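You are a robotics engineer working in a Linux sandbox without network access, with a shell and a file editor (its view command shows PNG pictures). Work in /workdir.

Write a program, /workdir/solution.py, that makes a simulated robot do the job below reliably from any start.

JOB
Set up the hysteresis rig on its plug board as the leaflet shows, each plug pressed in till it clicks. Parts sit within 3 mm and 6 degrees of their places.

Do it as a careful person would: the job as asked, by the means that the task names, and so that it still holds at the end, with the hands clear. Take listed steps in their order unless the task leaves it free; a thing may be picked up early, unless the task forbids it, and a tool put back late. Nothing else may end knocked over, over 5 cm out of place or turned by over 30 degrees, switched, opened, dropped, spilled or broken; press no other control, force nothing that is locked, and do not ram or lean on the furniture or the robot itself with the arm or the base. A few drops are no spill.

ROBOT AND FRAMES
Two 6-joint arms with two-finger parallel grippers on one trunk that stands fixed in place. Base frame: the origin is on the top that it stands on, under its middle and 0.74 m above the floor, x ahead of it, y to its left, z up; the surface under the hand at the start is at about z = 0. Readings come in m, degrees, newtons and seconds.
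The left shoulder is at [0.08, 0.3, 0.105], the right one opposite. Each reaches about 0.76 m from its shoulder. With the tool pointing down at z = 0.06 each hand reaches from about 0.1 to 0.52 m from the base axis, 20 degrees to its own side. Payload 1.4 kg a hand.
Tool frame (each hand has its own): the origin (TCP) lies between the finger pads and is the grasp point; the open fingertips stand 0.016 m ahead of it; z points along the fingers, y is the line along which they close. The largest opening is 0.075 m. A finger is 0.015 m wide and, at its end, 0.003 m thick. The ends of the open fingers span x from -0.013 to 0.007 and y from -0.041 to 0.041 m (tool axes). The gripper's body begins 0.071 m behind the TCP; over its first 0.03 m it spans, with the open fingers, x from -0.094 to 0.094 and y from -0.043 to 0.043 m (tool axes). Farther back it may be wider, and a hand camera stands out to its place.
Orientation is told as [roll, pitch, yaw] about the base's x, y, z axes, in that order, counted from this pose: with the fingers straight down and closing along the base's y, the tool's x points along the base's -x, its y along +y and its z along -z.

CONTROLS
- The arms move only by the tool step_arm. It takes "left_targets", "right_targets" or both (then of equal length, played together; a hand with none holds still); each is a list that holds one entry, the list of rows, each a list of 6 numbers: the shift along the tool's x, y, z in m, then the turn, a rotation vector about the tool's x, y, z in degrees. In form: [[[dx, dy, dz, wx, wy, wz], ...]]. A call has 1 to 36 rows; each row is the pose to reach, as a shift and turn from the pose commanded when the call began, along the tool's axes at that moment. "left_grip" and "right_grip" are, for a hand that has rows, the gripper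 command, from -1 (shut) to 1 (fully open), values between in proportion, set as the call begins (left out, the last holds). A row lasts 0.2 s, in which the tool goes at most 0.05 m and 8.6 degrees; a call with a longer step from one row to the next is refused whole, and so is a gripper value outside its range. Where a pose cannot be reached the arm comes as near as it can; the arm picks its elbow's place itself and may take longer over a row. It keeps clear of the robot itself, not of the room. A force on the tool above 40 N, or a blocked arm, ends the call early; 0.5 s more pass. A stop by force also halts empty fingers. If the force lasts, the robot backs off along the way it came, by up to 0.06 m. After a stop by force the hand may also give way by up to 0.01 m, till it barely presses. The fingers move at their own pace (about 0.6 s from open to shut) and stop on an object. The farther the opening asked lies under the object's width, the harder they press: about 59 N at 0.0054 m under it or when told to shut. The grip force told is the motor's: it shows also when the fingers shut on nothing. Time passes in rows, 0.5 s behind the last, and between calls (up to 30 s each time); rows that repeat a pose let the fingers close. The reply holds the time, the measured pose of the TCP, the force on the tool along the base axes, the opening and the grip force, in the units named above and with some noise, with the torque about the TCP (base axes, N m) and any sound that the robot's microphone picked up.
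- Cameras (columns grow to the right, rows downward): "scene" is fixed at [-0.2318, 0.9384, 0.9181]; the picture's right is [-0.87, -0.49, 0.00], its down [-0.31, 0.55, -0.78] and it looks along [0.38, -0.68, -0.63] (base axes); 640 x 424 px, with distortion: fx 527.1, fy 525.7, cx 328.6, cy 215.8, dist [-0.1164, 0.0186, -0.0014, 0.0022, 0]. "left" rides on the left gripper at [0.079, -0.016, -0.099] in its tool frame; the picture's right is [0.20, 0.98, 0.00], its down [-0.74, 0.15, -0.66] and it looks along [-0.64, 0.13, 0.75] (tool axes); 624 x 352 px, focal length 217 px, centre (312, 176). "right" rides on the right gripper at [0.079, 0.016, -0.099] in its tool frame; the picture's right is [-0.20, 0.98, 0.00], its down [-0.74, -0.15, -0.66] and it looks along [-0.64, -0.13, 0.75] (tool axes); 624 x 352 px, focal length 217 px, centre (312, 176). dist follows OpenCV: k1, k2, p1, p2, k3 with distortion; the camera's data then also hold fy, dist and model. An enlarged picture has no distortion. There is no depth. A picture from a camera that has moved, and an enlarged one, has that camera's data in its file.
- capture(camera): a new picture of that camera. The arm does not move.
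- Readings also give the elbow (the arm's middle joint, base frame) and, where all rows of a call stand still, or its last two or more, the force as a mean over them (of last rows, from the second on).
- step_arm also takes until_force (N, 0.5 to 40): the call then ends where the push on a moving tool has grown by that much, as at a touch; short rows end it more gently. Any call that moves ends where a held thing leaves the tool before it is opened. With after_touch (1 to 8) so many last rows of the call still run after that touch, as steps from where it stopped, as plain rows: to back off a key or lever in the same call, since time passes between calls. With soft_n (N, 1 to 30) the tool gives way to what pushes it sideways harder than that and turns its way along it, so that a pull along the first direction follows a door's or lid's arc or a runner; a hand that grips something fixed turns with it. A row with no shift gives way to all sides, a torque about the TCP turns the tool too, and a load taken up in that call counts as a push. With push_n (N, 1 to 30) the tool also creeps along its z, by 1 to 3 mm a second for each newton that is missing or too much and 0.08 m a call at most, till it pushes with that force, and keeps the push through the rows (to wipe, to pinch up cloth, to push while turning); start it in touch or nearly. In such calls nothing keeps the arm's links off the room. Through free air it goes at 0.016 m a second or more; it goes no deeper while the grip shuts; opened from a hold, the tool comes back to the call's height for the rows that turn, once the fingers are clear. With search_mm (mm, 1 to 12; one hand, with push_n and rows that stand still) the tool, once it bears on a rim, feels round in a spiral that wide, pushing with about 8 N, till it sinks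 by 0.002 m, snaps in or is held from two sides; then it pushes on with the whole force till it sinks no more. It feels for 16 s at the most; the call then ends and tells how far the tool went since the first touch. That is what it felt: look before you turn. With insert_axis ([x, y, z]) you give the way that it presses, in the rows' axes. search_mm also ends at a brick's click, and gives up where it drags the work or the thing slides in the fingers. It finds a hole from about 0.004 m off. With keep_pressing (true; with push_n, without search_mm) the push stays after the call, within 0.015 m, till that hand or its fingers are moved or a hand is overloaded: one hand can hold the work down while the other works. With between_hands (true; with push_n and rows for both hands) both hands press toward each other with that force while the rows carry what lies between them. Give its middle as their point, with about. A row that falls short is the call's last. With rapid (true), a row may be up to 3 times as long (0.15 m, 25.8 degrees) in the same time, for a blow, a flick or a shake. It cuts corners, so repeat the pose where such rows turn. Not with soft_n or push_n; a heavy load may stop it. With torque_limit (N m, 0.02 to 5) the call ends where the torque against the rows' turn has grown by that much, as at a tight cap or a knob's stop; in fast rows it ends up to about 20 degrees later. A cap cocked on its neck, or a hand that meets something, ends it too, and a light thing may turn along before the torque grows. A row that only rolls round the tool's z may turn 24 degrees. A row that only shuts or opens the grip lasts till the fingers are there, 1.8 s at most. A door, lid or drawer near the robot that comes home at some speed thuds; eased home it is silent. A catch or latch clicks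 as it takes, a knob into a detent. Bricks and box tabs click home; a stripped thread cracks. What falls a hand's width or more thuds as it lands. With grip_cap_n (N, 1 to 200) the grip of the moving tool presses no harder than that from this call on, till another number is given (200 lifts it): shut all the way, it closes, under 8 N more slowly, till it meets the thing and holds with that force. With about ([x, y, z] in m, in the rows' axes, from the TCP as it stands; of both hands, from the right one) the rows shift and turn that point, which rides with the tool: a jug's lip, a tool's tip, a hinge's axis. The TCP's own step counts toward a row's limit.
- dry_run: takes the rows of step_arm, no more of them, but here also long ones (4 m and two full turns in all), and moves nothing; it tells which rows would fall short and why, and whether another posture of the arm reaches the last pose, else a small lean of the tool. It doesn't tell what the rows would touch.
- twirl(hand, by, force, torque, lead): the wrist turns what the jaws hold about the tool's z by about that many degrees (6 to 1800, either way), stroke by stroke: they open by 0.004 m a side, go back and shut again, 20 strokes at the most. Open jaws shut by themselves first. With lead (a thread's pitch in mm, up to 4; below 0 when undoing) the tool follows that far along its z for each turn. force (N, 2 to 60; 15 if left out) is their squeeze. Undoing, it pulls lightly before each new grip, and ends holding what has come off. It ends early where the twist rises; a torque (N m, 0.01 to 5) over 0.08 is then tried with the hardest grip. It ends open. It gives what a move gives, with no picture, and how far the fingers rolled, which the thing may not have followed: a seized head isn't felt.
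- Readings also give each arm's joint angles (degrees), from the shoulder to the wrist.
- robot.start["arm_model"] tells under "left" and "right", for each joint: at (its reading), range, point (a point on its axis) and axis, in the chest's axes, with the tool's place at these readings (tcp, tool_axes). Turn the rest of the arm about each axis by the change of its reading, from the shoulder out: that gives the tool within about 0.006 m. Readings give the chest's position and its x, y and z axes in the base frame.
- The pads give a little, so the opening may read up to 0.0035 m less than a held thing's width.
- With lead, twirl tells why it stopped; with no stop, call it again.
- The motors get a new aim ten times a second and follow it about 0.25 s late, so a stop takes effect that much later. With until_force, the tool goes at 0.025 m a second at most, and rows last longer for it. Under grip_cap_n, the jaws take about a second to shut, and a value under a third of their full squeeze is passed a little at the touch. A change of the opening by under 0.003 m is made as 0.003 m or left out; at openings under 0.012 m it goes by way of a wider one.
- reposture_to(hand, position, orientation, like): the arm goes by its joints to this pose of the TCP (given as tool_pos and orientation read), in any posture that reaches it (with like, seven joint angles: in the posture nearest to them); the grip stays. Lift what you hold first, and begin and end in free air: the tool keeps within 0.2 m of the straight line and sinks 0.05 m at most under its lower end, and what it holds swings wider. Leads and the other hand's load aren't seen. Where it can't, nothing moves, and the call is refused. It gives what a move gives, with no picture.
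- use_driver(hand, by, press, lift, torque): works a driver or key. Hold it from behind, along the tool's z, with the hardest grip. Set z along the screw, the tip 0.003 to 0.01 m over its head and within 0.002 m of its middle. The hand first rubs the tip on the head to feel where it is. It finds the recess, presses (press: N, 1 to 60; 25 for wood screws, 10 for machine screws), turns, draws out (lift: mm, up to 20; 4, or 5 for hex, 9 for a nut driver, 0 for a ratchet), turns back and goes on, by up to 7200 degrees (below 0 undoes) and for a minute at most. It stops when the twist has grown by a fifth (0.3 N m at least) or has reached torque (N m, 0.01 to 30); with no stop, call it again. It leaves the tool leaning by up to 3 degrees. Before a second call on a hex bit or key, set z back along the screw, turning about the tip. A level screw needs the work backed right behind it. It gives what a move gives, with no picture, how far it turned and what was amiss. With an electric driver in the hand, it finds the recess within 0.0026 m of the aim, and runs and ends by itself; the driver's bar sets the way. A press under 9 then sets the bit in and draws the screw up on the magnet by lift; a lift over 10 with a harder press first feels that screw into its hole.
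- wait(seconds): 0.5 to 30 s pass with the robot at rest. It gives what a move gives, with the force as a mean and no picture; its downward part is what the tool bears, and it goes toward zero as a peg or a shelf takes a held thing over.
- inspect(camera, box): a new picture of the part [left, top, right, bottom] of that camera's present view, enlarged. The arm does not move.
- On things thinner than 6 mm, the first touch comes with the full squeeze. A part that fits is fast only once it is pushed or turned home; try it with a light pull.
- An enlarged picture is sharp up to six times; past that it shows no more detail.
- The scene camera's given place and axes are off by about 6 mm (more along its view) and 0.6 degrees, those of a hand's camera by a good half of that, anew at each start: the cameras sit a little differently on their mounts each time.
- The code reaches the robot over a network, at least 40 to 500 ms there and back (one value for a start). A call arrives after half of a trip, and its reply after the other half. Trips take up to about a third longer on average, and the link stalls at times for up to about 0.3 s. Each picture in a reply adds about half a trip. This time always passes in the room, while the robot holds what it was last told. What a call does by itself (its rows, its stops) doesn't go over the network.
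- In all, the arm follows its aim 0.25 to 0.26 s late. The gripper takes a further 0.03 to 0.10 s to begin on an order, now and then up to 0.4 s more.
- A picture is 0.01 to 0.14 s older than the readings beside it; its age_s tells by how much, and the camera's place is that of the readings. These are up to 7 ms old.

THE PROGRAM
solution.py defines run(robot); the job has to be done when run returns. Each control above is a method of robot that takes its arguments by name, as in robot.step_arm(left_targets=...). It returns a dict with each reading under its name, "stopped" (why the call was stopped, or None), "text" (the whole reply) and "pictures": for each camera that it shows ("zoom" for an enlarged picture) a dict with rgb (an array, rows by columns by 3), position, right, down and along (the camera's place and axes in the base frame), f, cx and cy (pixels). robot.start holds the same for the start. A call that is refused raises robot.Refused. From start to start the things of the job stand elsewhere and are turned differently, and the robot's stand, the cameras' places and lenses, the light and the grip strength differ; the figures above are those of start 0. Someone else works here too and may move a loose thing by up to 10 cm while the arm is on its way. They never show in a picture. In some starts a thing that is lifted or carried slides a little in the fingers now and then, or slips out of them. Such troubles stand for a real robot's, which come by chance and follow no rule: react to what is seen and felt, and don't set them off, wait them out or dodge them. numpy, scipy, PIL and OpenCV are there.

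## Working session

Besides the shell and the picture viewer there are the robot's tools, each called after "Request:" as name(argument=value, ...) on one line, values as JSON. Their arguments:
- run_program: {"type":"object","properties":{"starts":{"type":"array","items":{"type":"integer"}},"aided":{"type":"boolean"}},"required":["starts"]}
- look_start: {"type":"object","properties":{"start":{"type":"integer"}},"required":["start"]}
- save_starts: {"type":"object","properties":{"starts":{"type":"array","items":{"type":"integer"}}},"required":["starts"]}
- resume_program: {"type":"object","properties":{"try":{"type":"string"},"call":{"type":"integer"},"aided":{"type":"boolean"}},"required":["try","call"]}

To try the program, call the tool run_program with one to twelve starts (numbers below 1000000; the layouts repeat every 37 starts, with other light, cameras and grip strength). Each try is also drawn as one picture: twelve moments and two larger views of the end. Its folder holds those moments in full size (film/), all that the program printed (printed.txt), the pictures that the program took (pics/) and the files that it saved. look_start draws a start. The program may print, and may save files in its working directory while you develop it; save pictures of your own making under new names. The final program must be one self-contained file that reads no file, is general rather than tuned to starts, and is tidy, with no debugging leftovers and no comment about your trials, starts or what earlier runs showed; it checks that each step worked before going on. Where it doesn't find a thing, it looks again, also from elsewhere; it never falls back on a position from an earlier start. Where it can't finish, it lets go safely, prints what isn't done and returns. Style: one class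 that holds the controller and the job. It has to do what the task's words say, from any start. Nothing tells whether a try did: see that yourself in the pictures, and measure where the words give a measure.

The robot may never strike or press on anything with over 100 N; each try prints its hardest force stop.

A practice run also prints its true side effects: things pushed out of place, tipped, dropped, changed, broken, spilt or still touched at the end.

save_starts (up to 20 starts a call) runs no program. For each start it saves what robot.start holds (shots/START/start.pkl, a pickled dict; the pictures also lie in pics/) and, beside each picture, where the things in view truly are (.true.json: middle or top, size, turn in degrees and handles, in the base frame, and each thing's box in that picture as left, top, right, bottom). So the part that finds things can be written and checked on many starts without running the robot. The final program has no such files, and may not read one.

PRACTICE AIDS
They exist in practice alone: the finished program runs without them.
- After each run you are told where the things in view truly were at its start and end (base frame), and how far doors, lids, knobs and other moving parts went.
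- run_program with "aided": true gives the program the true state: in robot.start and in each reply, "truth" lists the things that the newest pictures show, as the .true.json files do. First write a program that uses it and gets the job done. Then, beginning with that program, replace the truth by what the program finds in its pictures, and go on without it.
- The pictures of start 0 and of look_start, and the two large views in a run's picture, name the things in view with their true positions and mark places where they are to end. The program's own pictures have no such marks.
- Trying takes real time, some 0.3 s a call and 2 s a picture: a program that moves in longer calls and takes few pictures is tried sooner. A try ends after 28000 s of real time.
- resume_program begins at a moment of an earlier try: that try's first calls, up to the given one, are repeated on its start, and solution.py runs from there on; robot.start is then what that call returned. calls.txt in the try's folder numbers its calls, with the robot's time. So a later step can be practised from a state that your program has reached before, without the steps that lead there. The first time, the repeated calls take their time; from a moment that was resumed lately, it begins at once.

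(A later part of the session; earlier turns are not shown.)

View /workdir/viz/last.png

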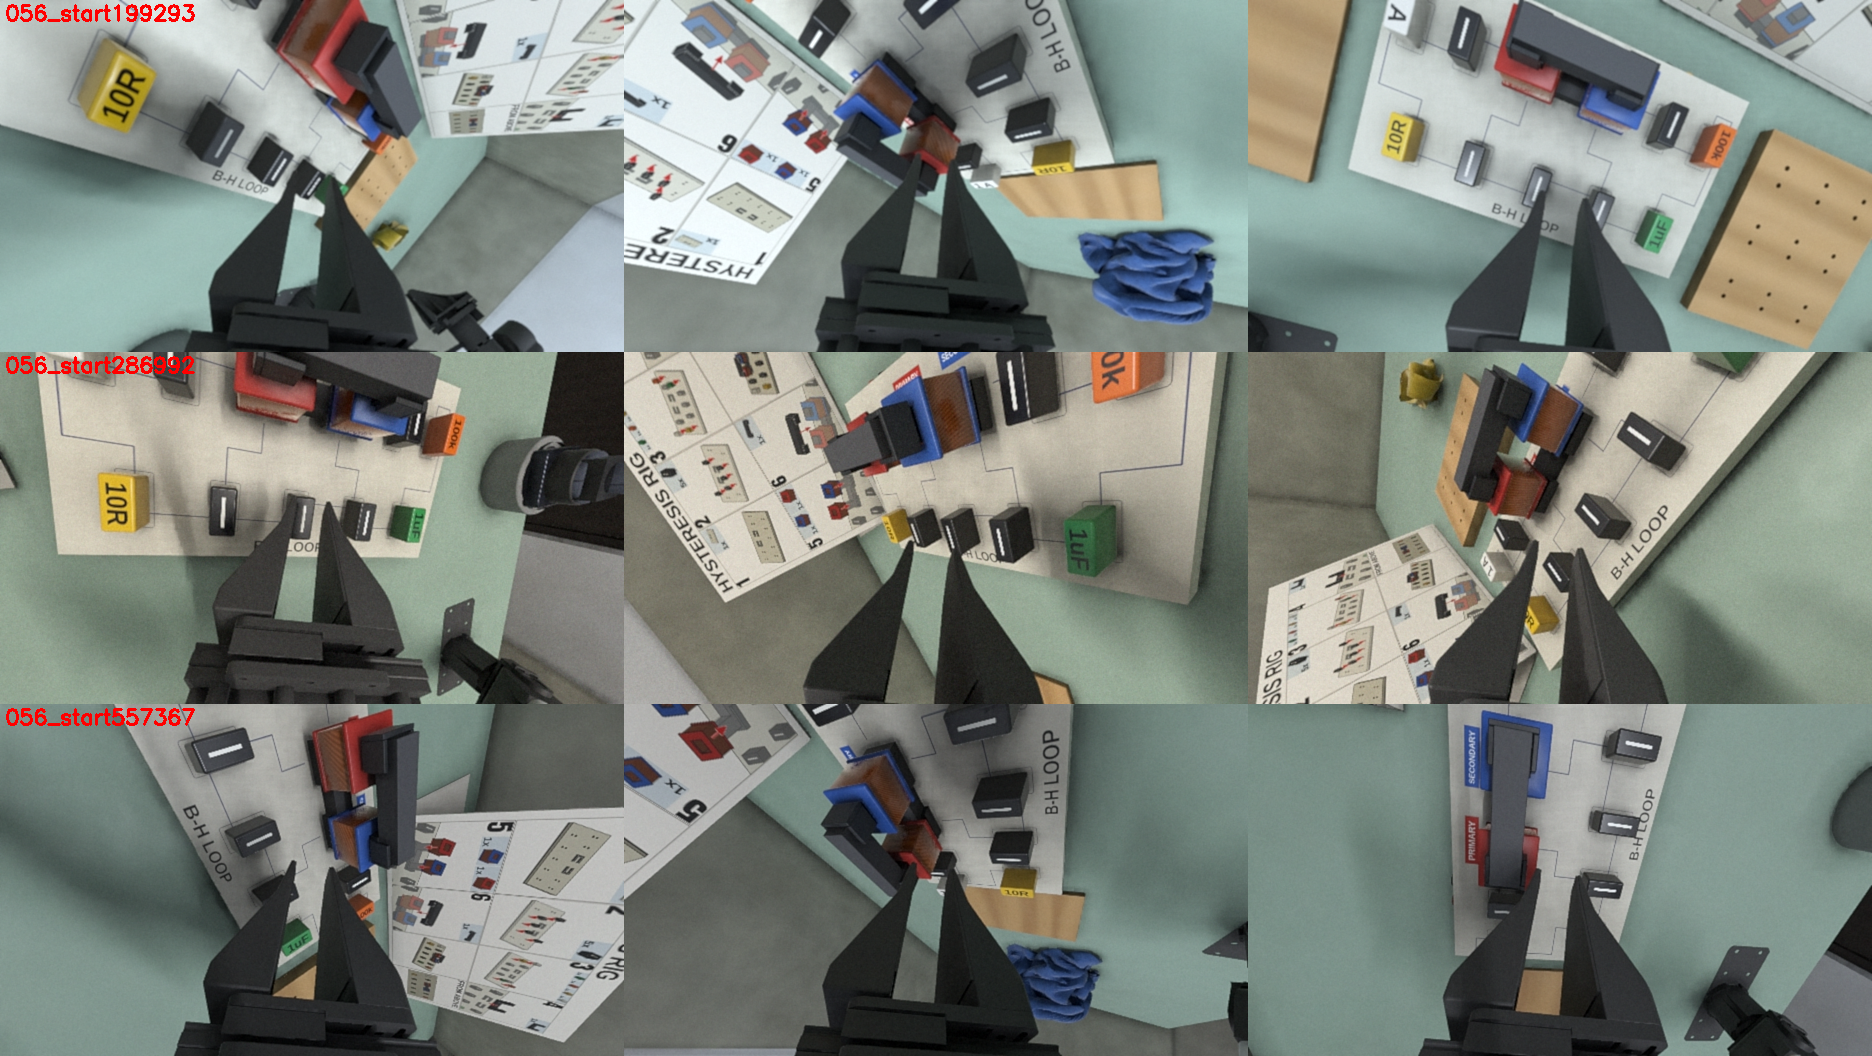

